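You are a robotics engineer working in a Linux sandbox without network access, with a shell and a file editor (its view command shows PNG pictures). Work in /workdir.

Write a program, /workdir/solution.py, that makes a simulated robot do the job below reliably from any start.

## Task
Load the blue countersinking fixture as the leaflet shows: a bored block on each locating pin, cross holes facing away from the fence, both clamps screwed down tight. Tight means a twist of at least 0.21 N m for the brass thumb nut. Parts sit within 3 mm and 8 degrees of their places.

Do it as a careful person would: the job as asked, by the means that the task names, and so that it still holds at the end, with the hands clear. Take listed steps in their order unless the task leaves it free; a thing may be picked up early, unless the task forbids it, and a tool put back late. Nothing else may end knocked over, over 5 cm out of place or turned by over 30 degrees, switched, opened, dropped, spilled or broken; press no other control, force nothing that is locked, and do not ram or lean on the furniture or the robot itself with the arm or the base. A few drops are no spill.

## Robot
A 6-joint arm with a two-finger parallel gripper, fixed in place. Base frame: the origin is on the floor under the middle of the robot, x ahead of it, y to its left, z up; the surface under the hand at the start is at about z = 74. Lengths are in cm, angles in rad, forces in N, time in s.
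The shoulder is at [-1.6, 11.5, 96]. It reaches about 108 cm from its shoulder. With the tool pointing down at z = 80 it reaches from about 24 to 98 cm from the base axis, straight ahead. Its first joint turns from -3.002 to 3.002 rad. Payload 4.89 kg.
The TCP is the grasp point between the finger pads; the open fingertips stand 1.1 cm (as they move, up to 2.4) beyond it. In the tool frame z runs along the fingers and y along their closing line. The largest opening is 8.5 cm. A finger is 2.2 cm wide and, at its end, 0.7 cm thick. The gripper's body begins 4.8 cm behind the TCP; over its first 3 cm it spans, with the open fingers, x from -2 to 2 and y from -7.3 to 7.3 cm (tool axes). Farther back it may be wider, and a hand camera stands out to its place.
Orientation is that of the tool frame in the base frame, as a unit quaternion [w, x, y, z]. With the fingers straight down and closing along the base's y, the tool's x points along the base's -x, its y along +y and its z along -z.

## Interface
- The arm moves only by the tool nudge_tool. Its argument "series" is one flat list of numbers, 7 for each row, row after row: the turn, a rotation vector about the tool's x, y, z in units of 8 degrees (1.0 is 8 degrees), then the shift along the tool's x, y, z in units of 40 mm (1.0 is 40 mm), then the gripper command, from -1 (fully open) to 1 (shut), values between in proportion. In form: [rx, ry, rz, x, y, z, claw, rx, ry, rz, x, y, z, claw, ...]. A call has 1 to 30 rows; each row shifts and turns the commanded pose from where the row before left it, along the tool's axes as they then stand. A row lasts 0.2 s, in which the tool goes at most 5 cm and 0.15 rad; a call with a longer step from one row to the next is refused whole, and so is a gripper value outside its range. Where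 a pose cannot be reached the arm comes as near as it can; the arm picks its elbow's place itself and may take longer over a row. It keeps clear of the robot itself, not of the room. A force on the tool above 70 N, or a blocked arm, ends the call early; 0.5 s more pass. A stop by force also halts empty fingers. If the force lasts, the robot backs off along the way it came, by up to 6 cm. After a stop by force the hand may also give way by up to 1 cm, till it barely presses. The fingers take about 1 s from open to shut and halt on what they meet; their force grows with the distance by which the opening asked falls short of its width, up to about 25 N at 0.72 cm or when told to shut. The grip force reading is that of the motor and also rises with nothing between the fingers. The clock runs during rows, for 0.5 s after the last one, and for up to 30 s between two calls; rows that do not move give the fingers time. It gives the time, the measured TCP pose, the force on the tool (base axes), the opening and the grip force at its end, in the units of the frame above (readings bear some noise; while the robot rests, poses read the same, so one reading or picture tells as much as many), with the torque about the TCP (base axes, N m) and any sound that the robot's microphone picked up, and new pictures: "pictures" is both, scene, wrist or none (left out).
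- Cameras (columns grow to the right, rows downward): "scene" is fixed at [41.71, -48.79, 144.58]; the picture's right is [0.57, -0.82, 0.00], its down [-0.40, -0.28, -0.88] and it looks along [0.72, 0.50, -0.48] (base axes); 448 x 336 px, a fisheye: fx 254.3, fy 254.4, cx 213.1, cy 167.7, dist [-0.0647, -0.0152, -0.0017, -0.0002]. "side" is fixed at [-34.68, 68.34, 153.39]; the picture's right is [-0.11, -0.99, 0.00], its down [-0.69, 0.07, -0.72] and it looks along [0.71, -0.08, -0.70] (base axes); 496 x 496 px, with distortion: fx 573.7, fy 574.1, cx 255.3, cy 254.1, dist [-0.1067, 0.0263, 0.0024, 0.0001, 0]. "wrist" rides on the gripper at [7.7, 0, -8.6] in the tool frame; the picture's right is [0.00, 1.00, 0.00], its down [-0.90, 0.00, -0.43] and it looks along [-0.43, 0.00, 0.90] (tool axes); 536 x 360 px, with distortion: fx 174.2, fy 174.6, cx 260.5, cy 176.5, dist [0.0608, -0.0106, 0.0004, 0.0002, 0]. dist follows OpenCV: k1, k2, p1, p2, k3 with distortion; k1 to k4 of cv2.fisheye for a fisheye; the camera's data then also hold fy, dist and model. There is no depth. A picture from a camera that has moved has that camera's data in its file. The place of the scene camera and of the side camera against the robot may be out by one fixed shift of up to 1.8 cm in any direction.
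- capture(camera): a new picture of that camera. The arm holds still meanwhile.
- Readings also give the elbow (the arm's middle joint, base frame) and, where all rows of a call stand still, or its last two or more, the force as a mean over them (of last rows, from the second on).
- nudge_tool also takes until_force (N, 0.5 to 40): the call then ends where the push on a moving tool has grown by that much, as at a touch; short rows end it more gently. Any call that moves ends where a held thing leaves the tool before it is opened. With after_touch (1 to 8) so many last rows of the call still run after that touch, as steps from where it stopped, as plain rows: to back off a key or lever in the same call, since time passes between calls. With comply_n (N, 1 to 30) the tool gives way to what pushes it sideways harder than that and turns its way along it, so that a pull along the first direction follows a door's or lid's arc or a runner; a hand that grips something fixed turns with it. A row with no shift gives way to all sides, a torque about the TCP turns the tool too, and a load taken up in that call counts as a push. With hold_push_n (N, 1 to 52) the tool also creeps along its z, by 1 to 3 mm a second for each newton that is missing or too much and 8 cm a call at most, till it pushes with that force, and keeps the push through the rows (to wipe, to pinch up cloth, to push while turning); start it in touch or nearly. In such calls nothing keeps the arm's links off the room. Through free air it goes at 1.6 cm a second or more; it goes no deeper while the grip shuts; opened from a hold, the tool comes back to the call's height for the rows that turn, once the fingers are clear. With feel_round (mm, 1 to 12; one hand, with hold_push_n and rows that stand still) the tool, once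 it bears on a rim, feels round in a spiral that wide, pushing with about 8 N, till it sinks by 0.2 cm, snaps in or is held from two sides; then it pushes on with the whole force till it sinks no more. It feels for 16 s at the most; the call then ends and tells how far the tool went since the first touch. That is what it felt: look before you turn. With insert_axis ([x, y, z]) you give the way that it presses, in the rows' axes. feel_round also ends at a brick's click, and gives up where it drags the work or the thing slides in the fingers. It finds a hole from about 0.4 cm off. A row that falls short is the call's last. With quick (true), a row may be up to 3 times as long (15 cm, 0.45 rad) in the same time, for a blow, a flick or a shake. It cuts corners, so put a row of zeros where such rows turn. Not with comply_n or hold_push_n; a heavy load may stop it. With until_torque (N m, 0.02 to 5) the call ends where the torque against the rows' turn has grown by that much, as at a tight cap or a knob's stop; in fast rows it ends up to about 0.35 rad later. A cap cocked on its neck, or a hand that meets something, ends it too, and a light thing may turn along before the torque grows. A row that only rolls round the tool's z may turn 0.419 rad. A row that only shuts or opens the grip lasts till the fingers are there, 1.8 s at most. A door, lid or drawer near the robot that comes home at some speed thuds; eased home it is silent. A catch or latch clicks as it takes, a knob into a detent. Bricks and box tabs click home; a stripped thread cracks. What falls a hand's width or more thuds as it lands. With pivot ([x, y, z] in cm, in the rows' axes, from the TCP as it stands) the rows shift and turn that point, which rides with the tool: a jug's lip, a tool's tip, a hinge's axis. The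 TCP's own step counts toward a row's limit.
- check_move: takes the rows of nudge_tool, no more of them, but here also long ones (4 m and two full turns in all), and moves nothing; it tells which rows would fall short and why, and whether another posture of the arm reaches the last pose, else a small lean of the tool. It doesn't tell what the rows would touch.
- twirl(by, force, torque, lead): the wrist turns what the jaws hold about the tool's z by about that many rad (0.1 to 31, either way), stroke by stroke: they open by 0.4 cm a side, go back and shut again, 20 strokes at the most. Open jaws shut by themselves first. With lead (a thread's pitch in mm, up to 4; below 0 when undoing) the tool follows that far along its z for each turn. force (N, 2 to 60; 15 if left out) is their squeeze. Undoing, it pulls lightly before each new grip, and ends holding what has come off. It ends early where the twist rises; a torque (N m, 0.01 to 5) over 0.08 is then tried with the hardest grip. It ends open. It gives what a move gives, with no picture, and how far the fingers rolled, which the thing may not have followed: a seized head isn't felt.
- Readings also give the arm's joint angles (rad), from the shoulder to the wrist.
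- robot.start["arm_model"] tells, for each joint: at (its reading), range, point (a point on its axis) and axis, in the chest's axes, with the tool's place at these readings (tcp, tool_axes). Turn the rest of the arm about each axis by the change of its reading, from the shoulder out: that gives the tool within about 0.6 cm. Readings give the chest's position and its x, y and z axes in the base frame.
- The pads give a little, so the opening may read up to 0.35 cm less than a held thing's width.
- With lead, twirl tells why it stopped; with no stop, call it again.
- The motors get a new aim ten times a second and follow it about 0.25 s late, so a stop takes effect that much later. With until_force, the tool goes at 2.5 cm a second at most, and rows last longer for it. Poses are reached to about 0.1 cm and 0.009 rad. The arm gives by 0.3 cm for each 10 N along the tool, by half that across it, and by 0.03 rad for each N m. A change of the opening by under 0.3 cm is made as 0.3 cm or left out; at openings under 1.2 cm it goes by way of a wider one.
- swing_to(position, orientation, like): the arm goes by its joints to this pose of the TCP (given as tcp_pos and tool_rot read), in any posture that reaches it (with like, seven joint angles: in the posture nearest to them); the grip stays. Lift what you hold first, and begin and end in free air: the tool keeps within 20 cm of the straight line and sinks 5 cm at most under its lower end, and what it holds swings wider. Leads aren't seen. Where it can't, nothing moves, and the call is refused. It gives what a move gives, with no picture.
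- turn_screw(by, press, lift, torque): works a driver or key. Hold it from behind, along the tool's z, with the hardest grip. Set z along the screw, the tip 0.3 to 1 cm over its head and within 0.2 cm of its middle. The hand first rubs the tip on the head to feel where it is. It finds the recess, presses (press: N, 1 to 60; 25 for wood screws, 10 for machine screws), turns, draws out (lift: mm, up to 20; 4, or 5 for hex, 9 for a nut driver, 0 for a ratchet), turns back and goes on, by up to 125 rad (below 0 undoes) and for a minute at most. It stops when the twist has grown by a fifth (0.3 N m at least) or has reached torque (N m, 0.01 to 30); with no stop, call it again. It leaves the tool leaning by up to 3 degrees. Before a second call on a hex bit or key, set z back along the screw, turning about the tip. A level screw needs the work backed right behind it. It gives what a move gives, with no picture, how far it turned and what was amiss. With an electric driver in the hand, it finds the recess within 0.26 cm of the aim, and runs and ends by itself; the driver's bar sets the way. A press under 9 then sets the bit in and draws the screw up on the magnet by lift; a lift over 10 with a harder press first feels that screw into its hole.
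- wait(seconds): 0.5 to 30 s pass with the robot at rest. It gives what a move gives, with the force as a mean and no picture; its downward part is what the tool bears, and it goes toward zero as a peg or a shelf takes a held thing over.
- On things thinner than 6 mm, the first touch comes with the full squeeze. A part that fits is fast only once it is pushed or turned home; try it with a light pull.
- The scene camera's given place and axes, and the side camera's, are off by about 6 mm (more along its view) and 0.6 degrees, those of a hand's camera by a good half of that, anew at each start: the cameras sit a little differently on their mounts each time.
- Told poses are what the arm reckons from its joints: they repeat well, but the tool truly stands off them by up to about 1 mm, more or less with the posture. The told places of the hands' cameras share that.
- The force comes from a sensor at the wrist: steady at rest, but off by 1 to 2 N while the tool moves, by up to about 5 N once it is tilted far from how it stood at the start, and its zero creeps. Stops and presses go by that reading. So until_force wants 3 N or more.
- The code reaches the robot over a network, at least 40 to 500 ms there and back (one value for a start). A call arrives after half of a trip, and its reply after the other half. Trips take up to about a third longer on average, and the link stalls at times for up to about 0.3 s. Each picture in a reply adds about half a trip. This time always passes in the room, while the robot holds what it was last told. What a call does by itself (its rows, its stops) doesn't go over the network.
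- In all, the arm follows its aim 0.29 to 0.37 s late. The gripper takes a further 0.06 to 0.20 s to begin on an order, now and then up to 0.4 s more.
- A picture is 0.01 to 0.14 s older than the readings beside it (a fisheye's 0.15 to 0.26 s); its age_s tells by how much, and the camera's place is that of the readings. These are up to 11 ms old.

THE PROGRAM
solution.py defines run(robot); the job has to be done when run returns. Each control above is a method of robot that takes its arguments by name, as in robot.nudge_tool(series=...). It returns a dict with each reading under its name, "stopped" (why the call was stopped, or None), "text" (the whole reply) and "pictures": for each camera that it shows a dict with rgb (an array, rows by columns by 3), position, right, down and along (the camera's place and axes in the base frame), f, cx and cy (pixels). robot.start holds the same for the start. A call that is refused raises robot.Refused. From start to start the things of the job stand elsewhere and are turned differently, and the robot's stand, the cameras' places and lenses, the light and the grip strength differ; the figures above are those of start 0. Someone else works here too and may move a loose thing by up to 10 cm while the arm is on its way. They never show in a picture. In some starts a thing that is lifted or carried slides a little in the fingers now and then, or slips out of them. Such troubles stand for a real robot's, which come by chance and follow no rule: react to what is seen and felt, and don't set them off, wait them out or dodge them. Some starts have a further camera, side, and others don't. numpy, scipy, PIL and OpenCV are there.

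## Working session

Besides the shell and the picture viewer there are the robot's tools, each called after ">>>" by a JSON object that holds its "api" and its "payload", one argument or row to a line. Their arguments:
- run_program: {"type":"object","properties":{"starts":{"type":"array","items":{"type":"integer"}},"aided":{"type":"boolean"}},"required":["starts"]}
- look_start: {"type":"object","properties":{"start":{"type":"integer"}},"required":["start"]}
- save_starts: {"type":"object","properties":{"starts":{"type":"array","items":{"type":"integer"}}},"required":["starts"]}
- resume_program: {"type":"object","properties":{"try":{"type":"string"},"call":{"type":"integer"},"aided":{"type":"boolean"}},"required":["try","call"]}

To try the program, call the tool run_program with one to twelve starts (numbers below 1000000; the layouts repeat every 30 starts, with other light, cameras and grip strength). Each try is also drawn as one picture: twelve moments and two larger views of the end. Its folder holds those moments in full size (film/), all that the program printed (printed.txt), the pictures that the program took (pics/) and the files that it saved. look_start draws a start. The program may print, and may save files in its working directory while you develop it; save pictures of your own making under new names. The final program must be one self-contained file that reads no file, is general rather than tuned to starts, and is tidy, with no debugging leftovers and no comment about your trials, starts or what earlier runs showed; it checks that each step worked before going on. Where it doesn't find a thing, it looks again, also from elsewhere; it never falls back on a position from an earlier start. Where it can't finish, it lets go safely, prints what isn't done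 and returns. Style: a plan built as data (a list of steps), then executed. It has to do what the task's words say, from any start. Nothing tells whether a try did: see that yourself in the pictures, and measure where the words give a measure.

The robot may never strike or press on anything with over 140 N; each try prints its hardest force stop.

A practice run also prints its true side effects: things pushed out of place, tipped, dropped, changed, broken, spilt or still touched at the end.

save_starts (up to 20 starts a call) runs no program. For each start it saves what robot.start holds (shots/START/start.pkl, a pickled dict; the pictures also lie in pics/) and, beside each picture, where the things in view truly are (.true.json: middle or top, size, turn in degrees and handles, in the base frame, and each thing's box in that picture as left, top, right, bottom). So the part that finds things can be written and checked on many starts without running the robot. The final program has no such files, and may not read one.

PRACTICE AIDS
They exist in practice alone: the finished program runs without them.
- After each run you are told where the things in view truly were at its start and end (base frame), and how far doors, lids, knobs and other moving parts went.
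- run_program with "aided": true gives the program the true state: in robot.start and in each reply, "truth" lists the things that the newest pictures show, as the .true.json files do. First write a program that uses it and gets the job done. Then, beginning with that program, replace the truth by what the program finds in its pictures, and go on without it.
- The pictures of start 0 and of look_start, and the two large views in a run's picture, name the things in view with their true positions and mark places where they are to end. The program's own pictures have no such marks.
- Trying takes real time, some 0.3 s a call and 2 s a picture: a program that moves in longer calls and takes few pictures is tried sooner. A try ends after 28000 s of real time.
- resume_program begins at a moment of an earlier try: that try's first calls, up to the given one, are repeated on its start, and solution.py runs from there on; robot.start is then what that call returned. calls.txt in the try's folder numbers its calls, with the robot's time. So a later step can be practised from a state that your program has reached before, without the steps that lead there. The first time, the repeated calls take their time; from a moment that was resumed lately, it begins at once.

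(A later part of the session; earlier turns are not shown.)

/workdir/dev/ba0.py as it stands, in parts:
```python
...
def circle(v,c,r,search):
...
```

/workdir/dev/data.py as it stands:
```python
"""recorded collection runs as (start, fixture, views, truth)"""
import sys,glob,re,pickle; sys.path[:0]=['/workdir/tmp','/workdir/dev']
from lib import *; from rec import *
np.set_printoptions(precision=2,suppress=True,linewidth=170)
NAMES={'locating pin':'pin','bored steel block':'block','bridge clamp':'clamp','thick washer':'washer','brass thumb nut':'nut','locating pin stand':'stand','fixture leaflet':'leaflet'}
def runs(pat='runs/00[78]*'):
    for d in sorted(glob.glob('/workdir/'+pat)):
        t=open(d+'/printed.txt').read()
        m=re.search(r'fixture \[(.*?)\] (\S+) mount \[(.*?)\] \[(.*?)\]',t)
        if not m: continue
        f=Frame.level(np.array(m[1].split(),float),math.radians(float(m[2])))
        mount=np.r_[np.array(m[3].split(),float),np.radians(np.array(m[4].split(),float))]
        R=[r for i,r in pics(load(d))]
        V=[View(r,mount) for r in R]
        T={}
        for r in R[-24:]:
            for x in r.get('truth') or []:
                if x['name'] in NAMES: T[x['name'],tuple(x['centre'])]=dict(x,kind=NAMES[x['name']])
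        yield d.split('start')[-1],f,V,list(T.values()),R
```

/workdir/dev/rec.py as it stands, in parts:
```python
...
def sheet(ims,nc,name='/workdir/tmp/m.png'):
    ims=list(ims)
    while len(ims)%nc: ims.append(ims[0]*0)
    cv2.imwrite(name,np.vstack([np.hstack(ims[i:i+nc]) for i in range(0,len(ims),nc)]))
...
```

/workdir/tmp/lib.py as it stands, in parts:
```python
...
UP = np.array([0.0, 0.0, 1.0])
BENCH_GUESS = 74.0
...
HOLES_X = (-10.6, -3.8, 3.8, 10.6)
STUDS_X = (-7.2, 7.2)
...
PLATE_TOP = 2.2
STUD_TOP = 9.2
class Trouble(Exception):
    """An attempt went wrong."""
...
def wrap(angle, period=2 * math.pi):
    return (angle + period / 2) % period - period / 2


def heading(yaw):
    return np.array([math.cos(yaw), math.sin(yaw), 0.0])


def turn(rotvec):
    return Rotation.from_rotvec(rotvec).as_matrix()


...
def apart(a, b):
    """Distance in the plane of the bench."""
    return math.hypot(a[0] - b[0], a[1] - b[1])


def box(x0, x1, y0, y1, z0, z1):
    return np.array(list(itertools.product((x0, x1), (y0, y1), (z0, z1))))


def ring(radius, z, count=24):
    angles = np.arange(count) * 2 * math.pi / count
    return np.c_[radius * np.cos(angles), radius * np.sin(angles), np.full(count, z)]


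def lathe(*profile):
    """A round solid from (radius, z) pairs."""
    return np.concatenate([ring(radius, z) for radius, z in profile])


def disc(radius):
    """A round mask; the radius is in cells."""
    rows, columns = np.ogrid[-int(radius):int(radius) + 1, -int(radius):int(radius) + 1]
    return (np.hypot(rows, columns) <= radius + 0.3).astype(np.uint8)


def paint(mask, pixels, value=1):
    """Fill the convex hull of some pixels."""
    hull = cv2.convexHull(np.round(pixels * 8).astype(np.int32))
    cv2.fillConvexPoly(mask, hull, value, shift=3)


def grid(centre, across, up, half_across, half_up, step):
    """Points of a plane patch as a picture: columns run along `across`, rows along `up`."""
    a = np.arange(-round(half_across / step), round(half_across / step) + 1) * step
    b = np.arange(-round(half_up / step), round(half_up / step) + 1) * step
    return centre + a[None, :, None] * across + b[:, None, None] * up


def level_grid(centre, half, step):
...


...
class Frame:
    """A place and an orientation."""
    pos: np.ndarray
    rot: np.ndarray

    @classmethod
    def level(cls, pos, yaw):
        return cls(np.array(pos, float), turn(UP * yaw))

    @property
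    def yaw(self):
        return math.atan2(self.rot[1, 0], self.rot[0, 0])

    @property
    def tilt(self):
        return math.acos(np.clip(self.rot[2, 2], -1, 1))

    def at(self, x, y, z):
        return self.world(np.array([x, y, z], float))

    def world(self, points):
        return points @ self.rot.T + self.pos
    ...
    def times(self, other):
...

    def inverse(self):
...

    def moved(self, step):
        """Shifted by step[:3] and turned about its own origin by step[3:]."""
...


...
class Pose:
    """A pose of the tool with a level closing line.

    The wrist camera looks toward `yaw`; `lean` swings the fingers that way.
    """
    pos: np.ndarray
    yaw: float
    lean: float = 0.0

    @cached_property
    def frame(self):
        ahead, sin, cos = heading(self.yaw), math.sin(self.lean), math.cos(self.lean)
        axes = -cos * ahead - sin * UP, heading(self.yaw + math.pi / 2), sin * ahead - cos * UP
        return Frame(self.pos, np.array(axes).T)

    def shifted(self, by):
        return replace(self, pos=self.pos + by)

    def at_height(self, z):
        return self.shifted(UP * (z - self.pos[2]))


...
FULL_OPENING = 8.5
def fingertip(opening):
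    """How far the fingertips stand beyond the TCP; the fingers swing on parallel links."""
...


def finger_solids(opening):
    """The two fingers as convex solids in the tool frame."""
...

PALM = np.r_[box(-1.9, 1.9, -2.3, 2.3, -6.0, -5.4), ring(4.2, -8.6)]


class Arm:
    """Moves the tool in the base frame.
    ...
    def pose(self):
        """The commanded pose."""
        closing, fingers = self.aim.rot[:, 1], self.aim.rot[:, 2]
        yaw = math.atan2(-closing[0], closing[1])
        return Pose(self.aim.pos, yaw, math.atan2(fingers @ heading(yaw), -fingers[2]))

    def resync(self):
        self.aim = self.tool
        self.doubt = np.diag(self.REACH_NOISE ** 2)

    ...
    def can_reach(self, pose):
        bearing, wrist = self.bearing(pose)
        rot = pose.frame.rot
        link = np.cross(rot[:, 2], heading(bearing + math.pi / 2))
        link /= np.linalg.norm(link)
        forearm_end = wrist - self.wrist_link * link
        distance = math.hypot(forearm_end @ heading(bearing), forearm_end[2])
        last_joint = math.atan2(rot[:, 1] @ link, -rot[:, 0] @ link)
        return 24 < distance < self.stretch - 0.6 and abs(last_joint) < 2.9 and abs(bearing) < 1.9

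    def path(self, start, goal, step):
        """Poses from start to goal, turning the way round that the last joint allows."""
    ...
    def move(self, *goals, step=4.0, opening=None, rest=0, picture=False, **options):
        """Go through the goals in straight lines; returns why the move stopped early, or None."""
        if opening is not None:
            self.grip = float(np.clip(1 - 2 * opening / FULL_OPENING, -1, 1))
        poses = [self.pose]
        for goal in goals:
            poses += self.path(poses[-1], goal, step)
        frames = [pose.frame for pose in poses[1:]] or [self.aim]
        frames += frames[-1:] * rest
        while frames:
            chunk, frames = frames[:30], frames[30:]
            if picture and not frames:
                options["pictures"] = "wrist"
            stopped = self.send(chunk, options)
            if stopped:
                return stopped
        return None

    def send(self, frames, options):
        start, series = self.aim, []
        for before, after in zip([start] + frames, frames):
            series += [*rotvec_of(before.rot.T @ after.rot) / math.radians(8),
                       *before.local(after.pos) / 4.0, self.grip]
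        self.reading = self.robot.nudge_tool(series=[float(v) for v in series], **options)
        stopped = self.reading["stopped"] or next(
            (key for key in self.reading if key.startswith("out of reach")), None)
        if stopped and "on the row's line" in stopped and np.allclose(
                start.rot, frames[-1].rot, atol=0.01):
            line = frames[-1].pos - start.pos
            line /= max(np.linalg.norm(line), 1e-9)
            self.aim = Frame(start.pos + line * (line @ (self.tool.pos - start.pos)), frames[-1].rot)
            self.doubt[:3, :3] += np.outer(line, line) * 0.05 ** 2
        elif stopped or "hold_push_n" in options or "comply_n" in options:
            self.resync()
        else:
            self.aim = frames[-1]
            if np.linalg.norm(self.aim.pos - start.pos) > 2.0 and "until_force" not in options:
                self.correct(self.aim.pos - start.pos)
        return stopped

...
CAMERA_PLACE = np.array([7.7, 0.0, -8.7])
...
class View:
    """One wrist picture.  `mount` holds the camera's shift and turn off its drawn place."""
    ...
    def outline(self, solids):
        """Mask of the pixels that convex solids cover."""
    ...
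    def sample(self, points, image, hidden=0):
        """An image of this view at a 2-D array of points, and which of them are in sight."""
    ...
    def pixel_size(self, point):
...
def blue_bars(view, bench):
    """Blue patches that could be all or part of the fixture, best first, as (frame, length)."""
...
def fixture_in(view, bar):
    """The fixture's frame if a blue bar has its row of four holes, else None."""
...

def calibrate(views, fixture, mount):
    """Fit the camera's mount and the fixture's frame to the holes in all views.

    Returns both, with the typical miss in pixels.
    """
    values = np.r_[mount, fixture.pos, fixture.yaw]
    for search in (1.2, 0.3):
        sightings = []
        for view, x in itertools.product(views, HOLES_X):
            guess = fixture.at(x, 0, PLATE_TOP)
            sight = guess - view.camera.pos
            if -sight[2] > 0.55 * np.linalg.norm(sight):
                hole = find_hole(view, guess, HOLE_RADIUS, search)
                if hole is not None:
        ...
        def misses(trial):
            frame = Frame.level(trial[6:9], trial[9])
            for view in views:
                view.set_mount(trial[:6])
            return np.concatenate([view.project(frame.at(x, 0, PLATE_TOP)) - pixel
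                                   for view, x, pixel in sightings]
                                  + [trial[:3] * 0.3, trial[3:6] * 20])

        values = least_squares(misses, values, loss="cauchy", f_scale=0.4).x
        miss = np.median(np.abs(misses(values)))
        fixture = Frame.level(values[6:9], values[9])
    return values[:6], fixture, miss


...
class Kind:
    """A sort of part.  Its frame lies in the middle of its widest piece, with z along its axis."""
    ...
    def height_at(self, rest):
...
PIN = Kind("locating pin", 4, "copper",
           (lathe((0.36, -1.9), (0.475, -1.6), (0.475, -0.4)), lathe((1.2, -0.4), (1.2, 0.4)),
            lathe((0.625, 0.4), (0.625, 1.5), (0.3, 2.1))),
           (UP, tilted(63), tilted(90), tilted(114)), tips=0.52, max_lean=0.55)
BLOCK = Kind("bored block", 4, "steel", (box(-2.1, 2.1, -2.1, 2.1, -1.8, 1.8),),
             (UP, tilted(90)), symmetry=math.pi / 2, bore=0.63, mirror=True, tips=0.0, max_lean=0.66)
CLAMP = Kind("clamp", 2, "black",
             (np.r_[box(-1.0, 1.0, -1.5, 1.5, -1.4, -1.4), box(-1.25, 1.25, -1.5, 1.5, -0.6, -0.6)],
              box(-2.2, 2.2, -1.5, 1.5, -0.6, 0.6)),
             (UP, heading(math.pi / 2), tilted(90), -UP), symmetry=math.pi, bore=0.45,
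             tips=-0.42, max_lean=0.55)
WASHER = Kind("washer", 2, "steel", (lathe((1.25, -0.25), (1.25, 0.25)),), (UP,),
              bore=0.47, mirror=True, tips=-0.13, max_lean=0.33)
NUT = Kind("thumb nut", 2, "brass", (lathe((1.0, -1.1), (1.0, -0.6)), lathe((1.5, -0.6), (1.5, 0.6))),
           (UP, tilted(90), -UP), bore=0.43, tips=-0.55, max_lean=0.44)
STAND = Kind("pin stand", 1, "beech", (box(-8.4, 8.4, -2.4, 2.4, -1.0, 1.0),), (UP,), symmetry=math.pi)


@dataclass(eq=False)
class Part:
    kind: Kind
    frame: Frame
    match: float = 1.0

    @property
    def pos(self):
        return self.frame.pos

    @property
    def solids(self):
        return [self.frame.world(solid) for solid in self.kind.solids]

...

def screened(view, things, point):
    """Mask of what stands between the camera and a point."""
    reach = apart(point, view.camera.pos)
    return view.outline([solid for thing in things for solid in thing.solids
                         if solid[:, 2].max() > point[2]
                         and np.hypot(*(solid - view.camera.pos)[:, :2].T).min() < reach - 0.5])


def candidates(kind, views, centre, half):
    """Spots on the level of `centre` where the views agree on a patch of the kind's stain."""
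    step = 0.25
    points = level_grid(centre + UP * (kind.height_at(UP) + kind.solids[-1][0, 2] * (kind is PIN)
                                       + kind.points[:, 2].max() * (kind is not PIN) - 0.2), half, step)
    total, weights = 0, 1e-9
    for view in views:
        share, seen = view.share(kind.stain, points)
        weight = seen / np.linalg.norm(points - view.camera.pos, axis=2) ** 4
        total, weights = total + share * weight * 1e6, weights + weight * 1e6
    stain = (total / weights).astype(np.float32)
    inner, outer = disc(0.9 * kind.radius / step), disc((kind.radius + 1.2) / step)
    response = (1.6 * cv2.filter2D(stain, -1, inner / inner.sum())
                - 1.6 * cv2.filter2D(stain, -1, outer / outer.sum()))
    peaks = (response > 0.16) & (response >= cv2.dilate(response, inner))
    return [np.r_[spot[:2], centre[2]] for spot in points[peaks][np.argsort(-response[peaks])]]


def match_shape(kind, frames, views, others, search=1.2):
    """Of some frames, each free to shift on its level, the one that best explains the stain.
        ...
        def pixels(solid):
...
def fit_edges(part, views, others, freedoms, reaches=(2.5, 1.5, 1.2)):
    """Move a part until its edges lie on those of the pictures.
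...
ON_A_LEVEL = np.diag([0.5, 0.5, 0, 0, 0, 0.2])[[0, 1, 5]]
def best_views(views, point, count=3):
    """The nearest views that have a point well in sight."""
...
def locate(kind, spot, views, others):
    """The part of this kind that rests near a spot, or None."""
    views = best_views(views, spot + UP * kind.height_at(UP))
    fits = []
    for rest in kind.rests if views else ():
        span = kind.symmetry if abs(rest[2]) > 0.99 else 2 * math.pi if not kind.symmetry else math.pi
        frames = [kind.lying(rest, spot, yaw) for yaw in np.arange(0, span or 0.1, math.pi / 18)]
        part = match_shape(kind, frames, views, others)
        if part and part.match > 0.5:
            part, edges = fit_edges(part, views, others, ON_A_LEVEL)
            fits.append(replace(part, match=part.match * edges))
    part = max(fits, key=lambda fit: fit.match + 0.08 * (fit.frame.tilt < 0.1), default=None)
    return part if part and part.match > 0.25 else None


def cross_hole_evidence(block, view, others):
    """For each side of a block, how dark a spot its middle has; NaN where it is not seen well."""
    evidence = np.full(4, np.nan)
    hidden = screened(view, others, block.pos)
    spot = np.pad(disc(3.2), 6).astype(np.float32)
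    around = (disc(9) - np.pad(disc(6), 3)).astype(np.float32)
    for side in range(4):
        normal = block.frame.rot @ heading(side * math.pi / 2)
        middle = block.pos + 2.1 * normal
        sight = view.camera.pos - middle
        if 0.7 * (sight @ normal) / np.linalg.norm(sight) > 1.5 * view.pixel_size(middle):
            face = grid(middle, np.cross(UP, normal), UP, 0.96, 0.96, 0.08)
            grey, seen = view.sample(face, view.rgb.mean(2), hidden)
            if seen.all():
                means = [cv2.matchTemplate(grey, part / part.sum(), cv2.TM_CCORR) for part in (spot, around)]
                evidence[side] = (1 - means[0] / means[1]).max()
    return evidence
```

View /workdir/tmp/m.png

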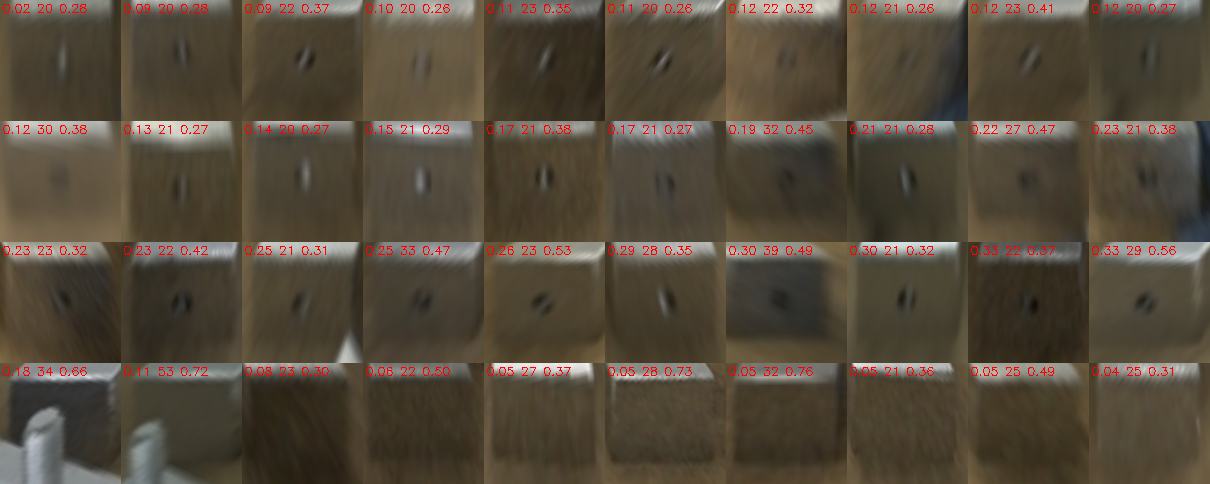

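```bash
cd /workdir; python3 - <<'E'
s=open('src/10_head.py').read()
s=s.replace('''    @cached_property
    def frame(self):
        ahead''','''    @classmethod
    def of(cls, frame):
        closing, fingers = frame.rot[:, 1], frame.rot[:, 2]
        yaw = math.atan2(-closing[0], closing[1])
        return cls(frame.pos, yaw, math.atan2(fingers @ heading(yaw), -fingers[2]))

    @cached_property
    def frame(self):
        ahead''')
s=s.replace('''    def at_height(self, z):
        return self.shifted(UP * (z - self.pos[2]))
''','''    def raised(self, by):
        return self.shifted(UP * by)

    def at_height(self, z):
        return self.raised(z - self.pos[2])
''')
open('src/10_head.py','w').write(s)

s=open('src/20_arm.py').read()
a=s.index('        closing, fingers = self.aim'); b=s.index("    def resync")
s=s[:a]+"        return Pose.of(self.aim)\n\n"+s[b:]
s=s.replace('''PALM = np.r_[box(-1.9, 1.9, -2.3, 2.3, -6.0, -5.4), ring(4.2, -8.6)]
''','''PALM = np.r_[box(-1.9, 1.9, -2.3, 2.3, -6.0, -5.4), ring(4.2, -8.6, 12)]
BODY = [PALM, np.r_[ring(4.2, -8.6, 12), ring(4.6, -15, 12)], np.r_[ring(4.6, -15, 12), ring(5.5, -28, 12)],
        box(-5.4, 0, -2.5, 2.5, -13, -8), box(4, 10.1, -1.6, 1.6, -12, -8.1)]


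def filled(solids, spacing):
    """Points all over some convex solids."""
    points = np.concatenate([np.linspace(a, b, math.ceil(np.linalg.norm(b - a) / spacing) + 2)
                             for solid in solids for a, b in itertools.combinations(solid, 2)])
    points = np.concatenate([*solids, points])
    return points[np.unique(np.round(points / spacing), axis=0, return_index=True)[1]]


@lru_cache(maxsize=None)
def hand_points(*openings):
    """Points of the hand in the tool frame, with its fingers at each of the openings."""
    fingers = [solid for opening in openings for solid in finger_solids(opening)]
    return np.concatenate([*fingers, filled(fingers, 0.6), body_points()])


@lru_cache(maxsize=None)
def body_points():
    return filled(BODY, 1.5)
''')
s=s.replace('''        return 24 < distance < self.stretch - 0.6 and abs(last_joint) < 2.9 and abs(bearing) < 1.9
''','''        return (24 < distance < self.stretch - 0.6 and abs(last_joint) < 2.9 and abs(bearing) < 1.8
                and self.base[2] + forearm_end[2] > BENCH_GUESS + 15)

    def within_reach(self, pose):
        """The pose, drawn in toward the robot as far as it has to be."""
        inward = -heading(math.atan2(*(pose.pos - self.base)[1::-1]))
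        nearer = (pose.shifted(inward * by) for by in range(30))
        return next(filter(self.can_reach, nearer), pose)
''')
s=s.replace('''            poses += self.path(poses[-1], goal, step)
''','''            poses += poses[-1:] * (len(poses) > 1) + self.path(poses[-1], goal, step)
''')
s=s.replace('''"""Go through the goals in straight lines; returns why the move stopped early, or None."""''','''"""Go from goal to goal in straight lines; returns why the move stopped early, or None."""''')
s=s.replace("    def send(self, frames, options):\n","    def send(self, frames, options):\n")
s=s.replace("            stopped = self.send(chunk, options)","            stopped = self.send(chunk, **options)").replace("def send(self, frames, options)","def send(self, frames, **options)")
open('src/20_arm.py','w').write(s)

s=open('src/40_parts.py').read()
a=s.index("def screened"); b=s.index("def candidates")
s=s[:a]+'''def screened(view, things, point):
    """Mask of what stands between the camera and a point."""
    screens = []
    for thing in things:
        target, eye = thing.frame.local(np.array([point, view.camera.pos]))
        for solid in thing.kind.solids:
            nearest = np.clip(target, solid.min(0), solid.max(0))
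            if (eye - nearest) @ (target - nearest) <= 0:
                screens.append(thing.frame.world(solid))
    return view.outline(screens)


'''+s[b:]
s=s.replace('''    points = level_grid(centre + UP * (kind.height_at(UP) + kind.solids[-1][0, 2] * (kind is PIN)
                                       + kind.points[:, 2].max() * (kind is not PIN) - 0.2), half, step)
''','''    top = max(kind.solids, key=lambda solid: np.ptp(solid[:, 0]))[:, 2].max()
    points = level_grid(centre + UP * (kind.height_at(UP) + top - 0.2), half, step)
''')
s=s.replace("span = kind.symmetry if abs(rest[2]) > 0.99 else 2 * math.pi if not kind.symmetry else math.pi","span = kind.symmetry if abs(rest[2]) > 0.99 else 2 * math.pi")
s=s.replace("        if 0.7 * (sight @ normal) / np.linalg.norm(sight) > 1.5 * view.pixel_size(middle):","        if sight @ normal > np.linalg.norm(sight) * max(0.43, 2.8 * view.pixel_size(middle)):")
s=s.replace('''symmetry=math.pi)


@dataclass(eq=False)''','''symmetry=math.pi)
FIXTURE = Kind("fixture", 1, "blue",
               (box(-14, 14, -4, 4, 0, PLATE_TOP), box(-15.8, 15.8, -1.3, 1.3, 0, 1.2),
                box(-14, 14, 2.25, 3.45, PLATE_TOP, 3.95),
                *(lathe((0.4, PLATE_TOP), (0.4, STUD_TOP)) + [x, 0, 0] for x in STUDS_X)), (UP,))


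@dataclass(eq=False)''')
s=s.replace("tips=0.52","tips=0.7").replace("    match: float = 1.0\n","    match: float = 1.0   # how well it fits the pictures\n    faced: bool = False  # a block's cross hole is known to be on its -y side\n")
open('src/40_parts.py','w').write(s)
E
cat > src/50_plan.py <<'E'

# --------------------------------------------------------------------------- room to move

CELL = 0.25
MAP_HALF = np.array([54.0, 36.0])
MARGINS = (0.25, 0.5, 0.75, 1.25, 2.0)
MARGIN_COST = {0.25: 3.0, 0.5: 1.2, 0.75: 0.5, 1.25: 0.15, 2.0: 0.0, 0: math.inf}


def chart(fixture, views, known):
    """Maps in the fixture's frame: heights of whatever is not a known thing, and bare bench."""
    points = grid(fixture.pos, fixture.rot[:, 0], fixture.rot[:, 1], *MAP_HALF, 2 * CELL)
    solids = [solid for thing in known for solid in thing.solids]
    benches = [cv2.morphologyEx(view.stains["wood"] | view.stains["green"], cv2.MORPH_OPEN, disc(2))
               for view in views]
    bare = taken = np.zeros(points.shape[:2], bool)
    for view, bench in zip(views, benches):
        share, seen = view.sample(points, bench, cv2.dilate(view.outline(solids), disc(4)))
        bare, taken = bare | (seen & (share > 127)), taken | seen
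    taken = taken & ~bare & (np.cumsum(bare, axis=0) > 0)
    taken = cv2.morphologyEx(taken.astype(np.uint8), cv2.MORPH_OPEN, np.ones((2, 2), np.uint8)) > 0
    heights, solid = np.zeros(taken.shape, np.float32), taken
    for z in (1.5, 3, 5, 8, 11, 14, 18, 22, 28):
        heights[solid] = z
        for view, bench in zip(views, benches):
            share, seen = view.sample(points + UP * z, bench)
            solid = solid & ~(seen & (share > 127))
    # What begins a little behind the fixture and runs on is a leaflet, and those lean back.
    across = np.linspace(-MAP_HALF[1], MAP_HALF[1], len(heights))[:, None]
    foot = np.maximum.accumulate(np.where(taken, -MAP_HALF[1], across), axis=0)
    heights = np.where((9 < foot) & (foot < 20), np.minimum(heights, 1 + 2.1 * (across - foot)), heights)
    size = tuple(np.round(2 * MAP_HALF / CELL).astype(int) + 1)
    return [cv2.resize(image.astype(np.float32), size, interpolation=cv2.INTER_NEAREST)
            for image in (heights, bare)]


class Room:
    """A height map of the bench, to keep the hand clear of what stands on it."""

    def __init__(self, fixture, heights, things):
        self.fixture, self.heights = fixture, heights.copy()
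        solids = [fixture.local(solid) for thing in things for solid in thing.solids]
        for solid in solids:
            footprint = np.zeros_like(heights)
            paint(footprint, (solid[:, :2] + MAP_HALF) / CELL, solid[:, 2].max())
            np.maximum(self.heights, footprint, out=self.heights)
        self.grown = [cv2.dilate(self.heights, disc(margin / CELL)) for margin in MARGINS]

    def cells(self, points):
        """Map indices of some points, and their heights over the bench."""
        local = self.fixture.local(points)
        columns, rows = np.round(np.clip(local[:, :2] + MAP_HALF, 0, 2 * MAP_HALF) / CELL).astype(int).T
        return (rows, columns), local[:, 2]

    def margin(self, points):
        """The widest of the margins by which the points stay clear sideways, or 0."""
        cells, z = self.cells(points)
        return max((margin for margin, grown in zip(MARGINS, self.grown) if (z > grown[cells]).all()),
                   default=0)

    def headroom(self, points):
        cells, z = self.cells(points)
        return (z - self.grown[-2][cells]).min()

    def sees(self, eye, target):
        cells, z = self.cells(np.linspace(eye, target, 80))
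        return (z > self.heights[cells]).all()


# --------------------------------------------------------------------------- ways to grip and put

LEAN_RANGE = (-0.96, 0.7)
HOVER = 5.0


@dataclass(frozen=True)
class Grip:
    """A way to hold a part: the tool's frame in that of the part."""
    tool: Frame
    width: float
    upright: bool  # it holds the part as it must be held to be fitted
    opening: float = 0.0

    def pose(self, part):
        return Pose.of(part.frame.times(self.tool))

    @property
    def release(self):
        return self.width + 0.7


def grips(part):
    """All ways to take a part between the fingers, with a level closing line."""
    kind = part.kind
    yaws = np.arange(0, 2 * math.pi - 0.01, math.pi / (2 if kind.symmetry or not part.stands else 12))
    for yaw, lean in itertools.product(yaws, np.arange(-28, 29) * 0.11):
        rot = Pose(np.zeros(3), yaw, lean).frame.rot
        world = Frame(part.pos, part.frame.rot @ rot)
        if abs(world.rot[2, 1]) > 0.05 or not LEAN_RANGE[0] < Pose.of(world).lean < LEAN_RANGE[1]:
            continue
        upright = abs(lean) < kind.max_lean + 0.01
        if upright:
            held = [solid for solid in kind.solids if solid[:, 2].max() > kind.tips + 0.2]
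            tip = UP * (kind.tips + 1.1 * abs(math.sin(lean))) + heading(yaw) * np.clip(2 * lean, -0.6, 0.6)
        elif part.frame.tilt > 0.1:
            held, tip = kind.solids, 0.35 * rot[:, 2]
            lowest = kind.height_at(part.frame.rot[2]) + 0.35 * world.rot[2, 2] - 1.1 * abs(world.rot[2, 0])
            tip = tip + part.frame.rot[2] * max(0.0, 0.15 - lowest)
        else:
            continue
        width = round(np.ptp(np.concatenate(held) @ rot[:, 1]), 1)
        yield Grip(Frame(tip - rot[:, 2] * fingertip(width), rot), width, upright)


def holding(grip, up, yaw, place):
    """The pose with this yaw that has the held part at `place`, with its direction `up` upward."""
    inward = grip.tool.inverse()
    up = inward.rot @ up
    pose = Pose(np.zeros(3), yaw, math.atan2(-up[0], -up[2]))
    return pose.shifted(place - pose.frame.rot @ inward.pos)


def in_hand(part, grip, tool):
    return replace(part, frame=tool.times(grip.tool.inverse()))


class Planner:
    """Weighs poses by reach, by room around the hand and by how far they lean."""

    def __init__(self, arm, room):
        self.arm, self.room = arm, room

    def cost(self, pose, *openings):
        if not (LEAN_RANGE[0] < pose.lean < LEAN_RANGE[1]
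                and self.arm.can_reach(pose) and self.arm.can_reach(pose.raised(HOVER))):
            return math.inf
        margin = self.room.margin(pose.frame.world(hand_points(*openings)))
        return MARGIN_COST[margin] + 2 * abs(pose.lean) + 0.1 * abs(self.arm.roll(pose))

    def picks(self, part):
        """The grips that can be had, as (cost, grip), cheapest first."""
        options = []
        for grip in grips(part):
            pose = grip.pose(part)
            cost, opening = min((self.cost(pose, grip.width, grip.width + gap) + extra, grip.width + gap)
                                for gap, extra in ((1.6, 0.0), (0.8, 0.6)))
            if cost < math.inf:
                cost += 2 * (not self.room.sees(pose.raised(HOVER).frame.world(CAMERA_PLACE), part.pos))
                options.append((cost, replace(grip, opening=opening)))
        return sorted(options, key=lambda option: option[0])

    def fitting(self, part, grip, seat):
        """The best pose that has a held part on its seat, as (cost, pose)."""
        kind, offset = part.kind, Pose.of(grip.tool).yaw
        if not grip.upright or kind is BLOCK and not part.faced:
            return math.inf, None
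        if kind is NUT:
            poses = [holding(grip, UP, self.arm.bearing(Pose(seat.pos, 0))[0] + STROKE / 2, seat.pos)]
            poses = [pose for pose in poses if abs(pose.lean) < 0.1]
        else:
            spins = {BLOCK: 1, CLAMP: 2}.get(kind, 24)
            poses = [holding(grip, UP, seat.yaw + offset + spin * 2 * math.pi / spins, seat.pos)
                     for spin in range(spins)]
        return min(((self.cost(pose.raised(0.1), grip.width, grip.release), pose) for pose in poses),
                   key=lambda option: option[0], default=(math.inf, None))

    def setting_down(self, part, grip, spots):
        """The best pose that has a held part on a free spot, as near upright as can be."""
        best = math.inf, None
        for rest in part.kind.rests:
            lean = holding(grip, rest, 0, np.zeros(3)).lean
            if abs(rest @ grip.tool.rot[:, 1]) > 0.1 or not LEAN_RANGE[0] < lean < LEAN_RANGE[1]:
                continue
            for (rank, spot), yaw in itertools.product(enumerate(spots), np.arange(8) * math.pi / 4):
                pose = holding(grip, rest, yaw, spot + UP * part.kind.height_at(rest))
                cost = self.cost(pose.raised(0.5), grip.width, grip.width + 1.6)
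                cost += 8 + 6 * math.acos(rest[2]) + 0.3 * rank
                if cost < best[0]:
                    best = cost, pose
        return best
E
cat > src/60_job.py <<'E'

# --------------------------------------------------------------------------- the job

STROKE = 5.2         # how far the wrist turns a nut in one go
PITCH = 0.125
TIGHT = 0.21         # N m
TIGHTEN_TO = 0.28    # N m
ATTEMPTS = 8

# Survey stations in the fixture's frame, as (x, y, z, lean); the sets are used in turn.
STATIONS = (
    ((0, -8, 19.5, 0), (24, -8, 19.5, 0), (27, 7, 19.5, 0.25),
     (0, 7, 19.5, 0.25), (-27, 7, 19.5, 0.25), (-24, -8, 19.5, 0)),
    ((11, -13, 18, 0), (34, -10, 18, 0), (36, 7, 20, 0.25), (12, 5, 18, 0.1),
     (-12, 5, 18, 0.1), (-34, 4, 20, 0.25), (-36, -11, 18, 0), (-11, -13, 18, 0)),
)


@dataclass(frozen=True)
class Step:
    """Fit a part of this kind at x along the fixture, with its middle at height z.

    `entry` is how far it goes down from where it first meets its hole, pin or stud.
    """
    kind: Kind
    x: float
    z: float
    entry: float

    def __str__(self):
        return f"{self.kind.name} at {self.x:+.1f} cm"


PLAN = ([Step(PIN, x, 2.6, 1.5) for x in HOLES_X]
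        + [Step(BLOCK, x, 4.8, 1.7) for x in HOLES_X]
        + [Step(CLAMP, x, 7.2, 3.4) for x in STUDS_X]
        + [Step(WASHER, x, 8.05, 1.4) for x in STUDS_X]
        + [Step(NUT, x, 9.4, 0.9) for x in STUDS_X])


class Job:
    def __init__(self, robot):
        self.arm = Arm(robot)
        self.mount = np.zeros(6)
        self.fixture = None
        self.fitted, self.loose, self.views = [], [], []
        self.heights = self.bare = np.zeros(np.round(2 * MAP_HALF[::-1] / CELL).astype(int) + 1, np.float32)
        self.held = None  # (part, grip)

    # ---- moving and looking

    def go(self, *goals, **options):
        stopped = self.arm.move(*goals, **options)
        if stopped:
            raise Trouble(f"the arm was stopped: {stopped}")

    def things(self, but=None):
        return [Part(FIXTURE, self.fixture)] + [p for p in self.fitted + self.loose if p is not but]

    def room(self, but=None):
        return Room(self.fixture, self.heights, self.things(but))

    def route(self, goal, opening=None):
        """Poses that lead up, over whatever is in the way, and down to the goal."""
        arm, room = self.arm, self.room()
        points = hand_points(round(arm.opening, 1), round(opening or arm.opening, 1))
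        if self.held:
            points = np.r_[points, self.held[1].tool.local(self.held[0].kind.points)]
        for z in np.arange(max(arm.pose.pos[2], goal.pos[2]), self.fixture.pos[2] + 36, 1.5):
            vias = [arm.within_reach(pose.at_height(z)) for pose in (arm.pose, goal)]
            swept = (pose.frame.world(points) for pose in vias[:1] + arm.path(*vias, 2.0))
            if all(room.headroom(hand) > 1.2 and hand[:, 2].min() > self.fixture.pos[2] + 4.7
                   for hand in swept):
                return *vias, goal
        raise Trouble("there is no clear way for the hand")

    def look(self, *goals, opening=None):
        self.go(*goals, opening=opening, rest=2, picture=True)
        return View(self.arm.reading, self.mount)

    def look_from(self, goal, opening=None):
        return self.look(*self.route(goal, opening), opening=opening)

    def station(self, x, y, z, lean=0.0, yaw=0.0):
        """A pose given in the fixture's frame; with yaw 0 the camera faces the fence."""
        return self.arm.within_reach(Pose(self.fixture.at(x, y, z), self.fixture.yaw + math.pi / 2 + yaw, lean))

    # ---- finding things

    def find_fixture(self):
        """Sweep the wrist camera over the benches until it shows a blue bar with four holes."""
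        arm, height = self.arm, BENCH_GUESS + 32

        def bearing_of(point):
            return math.atan2(*(point - arm.base)[1::-1])

        def outlook(bearing, radius):
            return Pose(np.r_[(arm.base + radius * heading(bearing))[:2], height], bearing)

        first = bearing_of(arm.pose.pos)
        bearings = sorted(np.arange(-3, 4) * 0.55, key=lambda bearing: abs(bearing - first))
        for radius, bearing in itertools.product((55, 72), bearings):
            now = bearing_of(arm.pose.pos)
            arc = np.linspace(now, bearing, math.ceil(abs(bearing - now) / 0.6) + 1)[1:]
            view = self.look(arm.pose.at_height(height), *(outlook(b, radius) for b in arc))
            for bar, _ in blue_bars(view, BENCH_GUESS)[:2]:
                for z in (height, height - 10):
                    outward = bearing_of(bar.pos)
                    yaw = outward + wrap(bar.yaw + math.pi / 2 - outward, math.pi)
                    view = self.look(arm.within_reach(Pose(np.r_[bar.pos[:2], z], yaw)))
                    bar = next((other for other, length in blue_bars(view, BENCH_GUESS)
                                if length > 24 and apart(other.pos, bar.pos) < 16), None)
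                    if bar is None:
                        break
                self.fixture = bar and fixture_in(view, bar)
                if self.fixture:
                    return
                self.go(arm.pose.at_height(height))
        raise Trouble("the fixture was not found")

    def calibrate(self):
        """Fix the camera's mount and the fixture's place, by its holes and a touch on its plate."""
        stations = ((0, -1, 20), (0, 0, 15), (0, -4, 15, 0.45), (0, -1, 15, -0.35),
                    (-3, -3, 16, 0, math.pi / 2), (3, -3, 16, 0, -math.pi / 2))
        views = [self.look(self.station(*station)) for station in stations]
        self.mount, self.fixture = calibrate(views, self.fixture, self.mount)
        touch = self.station(0, -1.5, PLATE_TOP + fingertip(0))
        self.go(touch.raised(10), opening=0)
        self.go(touch.raised(1.5), until_force=5)
        touched = self.arm.move(touch.raised(-0.8), step=0.12, until_force=4)
        error = self.arm.tool.pos[2] - touch.pos[2]
        if touched and abs(error) < 0.5:
            self.mount, self.fixture = calibrate(views, self.fixture, self.mount, self.fixture.pos[2] + error)
        self.go(touch.raised(10))

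    def survey(self, wanted=None):
        """Find all loose things anew; look from more places while none of the wanted kind shows."""
        self.views = []
        for stations in STATIONS:
            self.views += [self.look_from(self.station(*station), FULL_OPENING) for station in stations]
            self.loose = []
            for kind in (STAND, BLOCK, CLAMP, NUT, PIN, WASHER):
                self.loose += self.find_all(kind)
            self.heights, self.bare = chart(self.fixture, self.views, self.things())
            if wanted is None or any(part.kind is wanted for part in self.loose):
                return
        raise Trouble(f"no loose {wanted.name} is in sight")

    def find_all(self, kind):
        others, found = self.things(), []
        missing = kind.count - sum(part.kind is kind for part in self.fitted)
        for spot in candidates(kind, self.views, self.fixture.pos, 52) if missing else ():
            x, y, _ = self.fixture.local(spot)
            if abs(x) < 46 and abs(y) < 30 and not (abs(x) < 14 and abs(y) < 4):
                part = locate(kind, spot, self.views, others)
                if part and all(apart(part.pos, other.pos) > 2 for other in found + self.loose):
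                    found.append(part)
        return sorted(found, key=lambda part: -part.match)[:missing]

    def find_cross_hole(self, block):
        """Look at a block's sides until it is clear which has the hole, and turn its frame to match."""
        others, room = self.things(but=block), self.room(but=block)
        planner, evidence = Planner(self.arm, self.room()), np.full(4, np.nan)
        normals = [block.frame.rot @ heading(side * math.pi / 2) for side in range(4)]

        def shows(pose, side):
            eye, middle = pose.frame.world(CAMERA_PLACE), block.pos + 2.2 * normals[side]
            return ((eye - middle) @ normals[side] > 0.47 * np.linalg.norm(eye - middle)
                    and room.sees(eye, middle - UP))

        outlooks = []
        for around, back, aside, lean, z in itertools.product(
                np.arange(8) * math.pi / 4, (16, 13), (0, 1.1, -1.1), (0.4,), (13, 17)):
            yaw = block.frame.yaw + around + aside
            pose = Pose(np.zeros(3), yaw, lean * (aside == 0))
            eye = block.pos - heading(yaw - aside) * back * z / 13 + UP * z
            pose = pose.shifted(eye - pose.frame.world(CAMERA_PLACE))
            cost = planner.cost(pose.raised(-1.5), 5.8)
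            if cost < 2:
                outlooks.append((cost + 0.02 * apart(pose.pos, self.arm.pose.pos), pose))
        views = self.views
        for _ in range(5):
            for view in views:
                evidence = np.fmax(evidence, cross_hole_evidence(block, view, others))
            blank = evidence < 0.1
            if (evidence > 0.22).sum() == 1 or blank.sum() == 3:
                side = np.argmax(evidence > 0.22) if (evidence > 0.22).any() else np.argmin(blank)
                block.frame = block.frame.moved(np.r_[0, 0, 0, UP * (side + 1) * math.pi / 2])
                block.faced = True
                return
            gains = [sum(shows(pose, side) for side in np.nonzero(~blank)[0]) - 0.3 * cost
                     for cost, pose in outlooks]
            if max(gains, default=0) <= 0:
                return
            views = [self.look_from(outlooks.pop(np.argmax(gains))[1], 5.8)]
            self.confirm(block, views[0])

    def confirm(self, part, view):
        """Check in a new picture that a loose part is still there, and refine its place."""
        others = self.things(but=part)
        seen = match_shape(part.kind, [part.frame], [view], others, search=0.8)
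        if seen is None:
            return
        if seen.match < 0.55 or apart(seen.pos, part.pos) > 0.5:
            raise Trouble(f"the {part.kind.name} is no longer where it was")
        views = [view] + (best_views(self.views, part.pos, 2) if not part.stands else [])
        seen, edges = fit_edges(seen, views, others, ON_A_LEVEL)
        if edges < 0.3 or abs(wrap(seen.frame.yaw - part.frame.yaw)) > 0.2 and part.kind.symmetry:
            raise Trouble(f"the {part.kind.name} no longer lies as it did")
        part.frame = seen.frame

    # ---- choosing

    def free_spots(self, but=None):
        """Roomy spots of bare bench in front of the fixture, best first."""
        room = self.room(but)
        bench = cv2.morphologyEx(self.bare, cv2.MORPH_CLOSE, disc(4 / CELL))
        space = cv2.distanceTransform(((room.heights == 0) & (bench > 0)).astype(np.uint8), cv2.DIST_L2, 5)
        local = grid(np.zeros(3), heading(0), heading(math.pi / 2), *MAP_HALF, CELL)
        merit = np.minimum(space * CELL, 7) - 0.03 * np.linalg.norm(local - [0, -10, 0], axis=2)
        merit[(local[..., 1] > 2) | (np.abs(local[..., 0]) > 28)] = 0
        spots = []
        for _ in range(4):
            best = np.unravel_index(merit.argmax(), merit.shape)
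            if merit[best] > 2.5 or not spots:
                spots.append(self.fixture.world(local[best]))
            merit[np.linalg.norm(local - local[best], axis=2) < 6] = 0
        return spots

    def best_grip(self, part, seat):
        """The cheapest way to take a part straight to the seat or, failing that, to a free spot."""
        planner = Planner(self.arm, self.room(but=part))
        picks, best = planner.picks(part), (math.inf, None)
        for cost, grip in picks:
            if cost < best[0]:
                best = min(best, (cost + planner.fitting(part, grip, seat)[0], grip), key=lambda b: b[0])
        if best[0] > 8:
            spots = self.free_spots(but=part)
            for cost, grip in picks[:16]:
                best = min(best, (cost + planner.setting_down(part, grip, spots)[0], grip), key=lambda b: b[0])
        return best

    def choose(self, kind, seat):
        """The loose part of a kind that is easiest to fit, and the grip for it."""
        if not any(part.kind is kind for part in self.loose):
            self.survey(kind)
        parts = [part for part in self.loose if part.kind is kind]
        part = min(parts, key=lambda p: Planner(self.arm, self.room(but=p)).picks(p)[:1] and 0 or 0)
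        return part

    # ---- handling

    def pick(self, part, grip):
        self.confirm(part, self.look_from(grip.pose(part).raised(HOVER), grip.opening))
        pose = grip.pose(part)
        self.go(pose.raised(HOVER - 1), pose, step=0.5, until_force=5)
        self.arm.move(opening=0)
        if abs(self.arm.opening - grip.width) > 0.35:
            raise Trouble(f"the {part.kind.name} was not gripped")
        tool = self.arm.tool
        held = Frame(tool.local(part.pos) * [1, 0, 1], grip.tool.rot.T)
        self.held = part, replace(grip, tool=held.inverse())
        self.loose.remove(part)

    def check_hold(self, view):
        """See where the held part sits in the fingers now."""
        part, grip = self.held
        if abs(self.arm.opening - grip.width) > 0.35:
            raise Trouble(f"the {part.kind.name} has slipped")
        tool = self.arm.tool
        x, y, z = tool.rot.T
        none = np.zeros(3)
        slides = np.array([np.r_[0.2 * x, none], np.r_[0.03 * z, none], np.r_[0.03 * y, none]])
        seen, edges = fit_edges(in_hand(part, grip, tool), [view], [], slides)
        self.held = part, replace(grip, tool=seen.frame.inverse().times(tool))

    def let_go(self, opening):
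        self.arm.move(opening=opening)
        self.held = None

    def set_down(self):
        part, grip = self.held
        _, pose = Planner(self.arm, self.room()).setting_down(part, grip, self.free_spots())
        if pose is None:
            raise Trouble(f"there is no place to put the {part.kind.name} down")
        self.go(*self.route(pose.raised(HOVER)))
        self.go(pose.raised(1.2), step=0.5, until_force=5)
        self.arm.move(pose.raised(-0.6), step=0.1, until_force=3)
        self.let_go(grip.width + 1.6)
        self.go(self.arm.pose.raised(HOVER), step=2)

    def feel_for_hole(self):
        down = -self.arm.aim.rot[2]
        self.arm.move(rest=3, hold_push_n=8, feel_round=4, insert_axis=[float(v) for v in down])

    def lower_onto(self, step, seat):
        """Carry the held part over its seat and lower it; returns the pose that has it seated."""
        planner = Planner(self.arm, self.room())
        _, pose = planner.fitting(*self.held, seat)
        self.check_hold(self.look_from(pose.raised(step.entry + 0.8)))
        pose = holding(self.held[1], UP, pose.yaw, seat.pos)
        self.go(pose.raised(step.entry + 0.3), step=0.3, until_force=6)
        self.arm.move(pose.raised(-0.3), step=0.15, until_force=6)
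        return pose

    def insert(self, step, seat):
        pose = self.lower_onto(step, seat)
        for _ in range(3):
            if self.arm.tool.pos[2] < pose.pos[2] + 0.25 or self.arm.opening < 0.5:
                break
            self.feel_for_hole()
            self.arm.move(self.arm.pose.at_height(pose.pos[2] - 0.3), step=0.15, until_force=8)
        if self.arm.tool.pos[2] > pose.pos[2] + 0.6:
            raise Trouble(f"the {step.kind.name} does not go on")
        self.let_go(self.held[1].release)

    def roll(self, centre, angle, row, **options):
        """Turn the hand clockwise about the upright through a point."""
        start, count = self.arm.aim, math.ceil(abs(angle) / row)
        turns = [turn(-UP * angle * k / count) for k in range(1, count + 1)]
        return self.arm.send([Frame(centre + r @ (start.pos - centre), r @ start.rot) for r in turns], **options)

    def screw_on(self, step, seat):
        """Start the nut on its thread, run it down stroke by stroke, and tighten it."""
        arm = self.arm
        pose = self.lower_onto(step, seat)
        for _ in range(3):
            self.roll(seat.pos, STROKE, 0.2, hold_push_n=5, until_torque=0.15)
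            touching = arm.pose
            if arm.move(touching.raised(0.5), step=0.1, until_force=4) and arm.opening > 2:
                break
            self.go(replace(touching.raised(0.5), yaw=pose.yaw))
            arm.move(arm.pose.raised(-1.0), step=0.15, until_force=5)
            self.feel_for_hole()
        else:
            raise Trouble("the thumb nut does not take the thread")
        arm.move(touching, step=0.1)
        self.held = None
        lowest = Pose(seat.pos + UP * (NUT.tips + 0.1 + fingertip(3.0)), pose.yaw)
        left = step.entry - 0.15 - PITCH * STROKE / (2 * math.pi)
        for _ in range(12):
            self.regrip(lowest.raised(max(left, 0)))
            left -= PITCH * STROKE / (2 * math.pi)
            if self.roll(seat.pos, STROKE, 0.35, until_torque=0.12):
                break
        for _ in range(3):
            self.regrip(lowest)
            slack = arm.reading["torque"][2]
            stopped = self.roll(seat.pos, 0.9, 0.03, until_torque=TIGHTEN_TO)
            twist = TIGHTEN_TO if stopped and "torque" in stopped else arm.reading["torque"][2] - slack
            if twist > TIGHT + 0.03:
                break
        self.let_go(4.4)
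        if twist < TIGHT:
            raise Trouble("the thumb nut does not get tight")

    def regrip(self, pose):
        arm = self.arm
        arm.move(opening=4.4)
        self.go(replace(pose, yaw=arm.pose.yaw))
        self.roll(pose.pos, arm.roll(arm.pose) - arm.roll(pose), 0.4)
        arm.move(pose, opening=0)

    def sits(self, part, view):
        """Whether a picture shows a part on its seat."""
        freedoms = np.diag([0.03, 0.03, 0.3, 0, 0, 0.05])[[0, 1, 2, 5]]
        seen, edges = fit_edges(part, [view], self.things(), freedoms)
        return edges > 0.3 and np.linalg.norm(seen.pos - part.pos) < 0.25

    def carry_out(self, step):
        """One attempt at a step; True once the part is seen on its seat."""
        seat = Frame(self.fixture.at(step.x, 0, step.z), self.fixture.rot)
        if not any(part.kind is step.kind for part in self.loose):
            self.survey(step.kind)
        options = [(self.best_grip(replace_faced(part), seat)[0], index)
                   for index, part in enumerate(self.loose) if part.kind is step.kind]
        part = self.loose[min(options)[1]]
        if part.kind is BLOCK and part.stands and not part.faced:
            self.find_cross_hole(part)
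        cost, grip = self.best_grip(part, seat)
        if grip is None:
            raise Trouble(f"the hand cannot get at the {part.kind.name}")
        self.pick(part, grip)
        if Planner(self.arm, self.room()).fitting(*self.held, seat)[0] == math.inf:
            self.set_down()
            self.survey()
            return False
        (self.screw_on if step.kind is NUT else self.insert)(step, seat)
        view = self.look(self.arm.pose.raised(HOVER + step.entry))
        if not self.sits(Part(step.kind, seat), view):
            raise Trouble(f"the {step.kind.name} is not seen on its seat")
        self.fitted.append(Part(step.kind, seat))
        return True

    def recover(self):
        """Get clear, put down what is still held, and look round again."""
        if self.arm.opening < 0.5:
            self.held = None
        if not self.held:
            self.arm.move(opening=min(self.arm.opening + 0.8, FULL_OPENING))
        self.arm.move(self.arm.pose.raised(HOVER), step=2)
        if self.held:
            self.set_down()
        self.survey()

    def complete(self, step):
        trouble = None
        for _ in range(ATTEMPTS):
            try:
                if trouble:
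                    self.recover()
                trouble = None
                if self.carry_out(step):
                    return
            except Trouble as error:
                trouble = error
                print(f"{step}: {error}")
        raise Trouble(f"gave up on the {step}")


def run(robot):
    job, steps = Job(robot), list(PLAN)
    try:
        job.find_fixture()
        job.calibrate()
        job.survey()
        while steps:
            job.complete(steps[0])
            steps.pop(0)
        job.go(job.arm.pose.raised(8))
    except Trouble as trouble:
        print(f"Stopped: {trouble}. Not done: {', '.join(map(str, steps))}.")
E
python3 - <<'E'
s=open('/workdir/src/60_job.py').read()
a=s.index("    def choose("); b=s.index("    # ---- handling")
s=s[:a]+'''    def ease(self, part):
        """How hard a part is to pick up and stand upright; the least goes first."""
        picks = Planner(self.arm, self.room(but=part)).picks(part)
        return picks[0][0] + part.frame.tilt if picks else math.inf

'''+s[b:]
s=s.replace('''        options = [(self.best_grip(replace_faced(part), seat)[0], index)
                   for index, part in enumerate(self.loose) if part.kind is step.kind]
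        part = self.loose[min(options)[1]]
''','''        part = min((part for part in self.loose if part.kind is step.kind), key=self.ease)
''')
open('/workdir/src/60_job.py','w').write(s)
s=open('/workdir/src/30_camera.py').read()
s=s.replace('''def calibrate(views, fixture, mount):
    """Fit the camera's mount and the fixture's frame to the holes in all views.

    Returns both, with the typical miss in pixels.
    """''','''def calibrate(views, fixture, mount, bench=None):
    """Fit the camera's mount and the fixture's frame to the holes in all views.

    `bench` is the bench's height, if it has been felt.
    """''')
s=s.replace("+ [trial[:3] * 0.3, trial[3:6] * 20])","+ [trial[:3] * 0.2, trial[3:6] * 15, [20 * (trial[8] - (bench or trial[8]))]])")
s=s.replace("    values = np.r_[mount, fixture.pos, fixture.yaw]","    values = np.r_[mount, fixture.pos[:2], bench or fixture.pos[2], fixture.yaw]")
s=s.replace("        miss = np.median(np.abs(misses(values)))\n","").replace("return values[:6], fixture, miss","return values[:6], fixture")
open('/workdir/src/30_camera.py','w').write(s)
E
cat src/*.py > tmp/lib.py; cat > tmp/t9.py <<'E'
import sys,time; sys.path.insert(0,'/workdir/dev')
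from data import *
ims=[]
for s,f,V,T,R in runs():
    class Rb: start=R[0]
    j=Job(Rb); j.fixture=f; j.views=V[-24:-18]; t0=time.time()
    for kind in (STAND, BLOCK, CLAMP, NUT, PIN, WASHER): j.loose+=j.find_all(kind)
    t1=time.time(); j.heights,j.bare=chart(f,j.views,j.things()); t2=time.time()
    im=cv2.applyColorMap((j.room().heights*9).astype(np.uint8),cv2.COLORMAP_TURBO); im[(j.bare==0)&(j.room().heights==0)]=(90,90,90)
    for p in j.free_spots(): cv2.circle(im,tuple(((f.local(p)[:2]+MAP_HALF)/CELL).astype(int).tolist()),3,(255,255,255),-1)
    im=im[::-1].copy(); cv2.putText(im,s,(5,280),0,0.7,(255,255,255),2); ims.append(im)
    out=[]
    for st in PLAN:
        seat=Frame(f.at(st.x,0,st.z),f.rot); c=[p for p in j.loose if p.kind is st.kind]
        if not c: out.append('none'); continue
        p=min(c,key=j.ease)
        if p.kind is BLOCK:
            t=min(T,key=lambda t:apart(t['centre'],p.pos)); p.frame=Frame.level(p.pos,math.radians(t['yaw'])); p.faced=True
        cost,g=j.best_grip(p,seat); out.append(f"{cost:.1f}"); j.loose.remove(p); j.fitted.append(Part(st.kind,seat))
    print(s,f"{t1-t0:.1f} {t2-t1:.1f} {time.time()-t2:.1f} |",' '.join(out))
sheet(ims[:12],4)
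E
python3 tmp/t9.py 2>&1 | tail -20
```

```text
0 11.9 0.1 9.9 | 2.4 2.4 2.4 16.4 0.3 0.2 0.4 2.2 0.3 0.2 0.6 0.6 0.8 0.8
23 18.4 0.1 8.8 | 2.3 2.5 2.4 3.0 0.3 0.1 0.3 0.2 0.3 0.3 0.7 0.5 0.8 0.8
9 7.7 0.1 8.0 | 2.4 2.4 2.4 2.4 0.3 0.3 0.2 0.4 0.7 3.6 0.7 1.9 0.8 1.3
11 12.6 0.1 9.4 | 2.3 2.5 2.3 2.5 0.3 0.8 8.2 1.8 0.3 0.4 0.7 inf 0.8 0.8
19 7.2 0.1 8.5 | 2.4 2.4 2.4 inf 0.1 0.2 0.3 0.4 0.3 0.2 0.6 0.6 0.8 0.9
2 8.1 0.1 6.9 | 2.8 2.3 2.6 2.4 0.1 0.3 0.1 9.8 0.2 inf 0.6 0.8 0.8 0.8
26 13.6 0.1 4.7 | 2.4 2.4 2.4 inf 0.1 0.2 0.3 0.6 0.2 0.4 0.6 1.2 0.8 12.6
27 15.0 0.1 8.3 | 2.5 2.4 2.4 16.5 1.4 0.2 0.2 0.2 0.3 0.2 0.6 0.7 0.8 1.3
29 16.9 0.1 5.1 | 2.4 2.4 2.4 17.2 1.4 0.3 0.7 0.8 0.2 0.2 0.6 0.6 0.8 1.3
3 14.2 0.1 7.4 | 2.4 2.4 2.4 19.5 0.2 0.3 0.2 2.1 0.3 0.2 0.6 0.6 1.0 12.1
4 12.3 0.1 8.5 | 2.4 2.4 2.4 2.4 0.2 0.2 0.2 3.3 0.3 3.8 0.6 1.8 0.8 0.8
5 11.9 0.1 9.4 | 2.4 2.3 2.4 2.4 0.2 0.3 0.2 1.1 0.7 0.3 1.1 inf 0.8 inf
8 12.8 0.1 7.9 | 2.4 2.4 2.4 19.4 0.2 0.3 0.3 1.5 0.7 0.2 0.6 0.6 0.8 3.8
```

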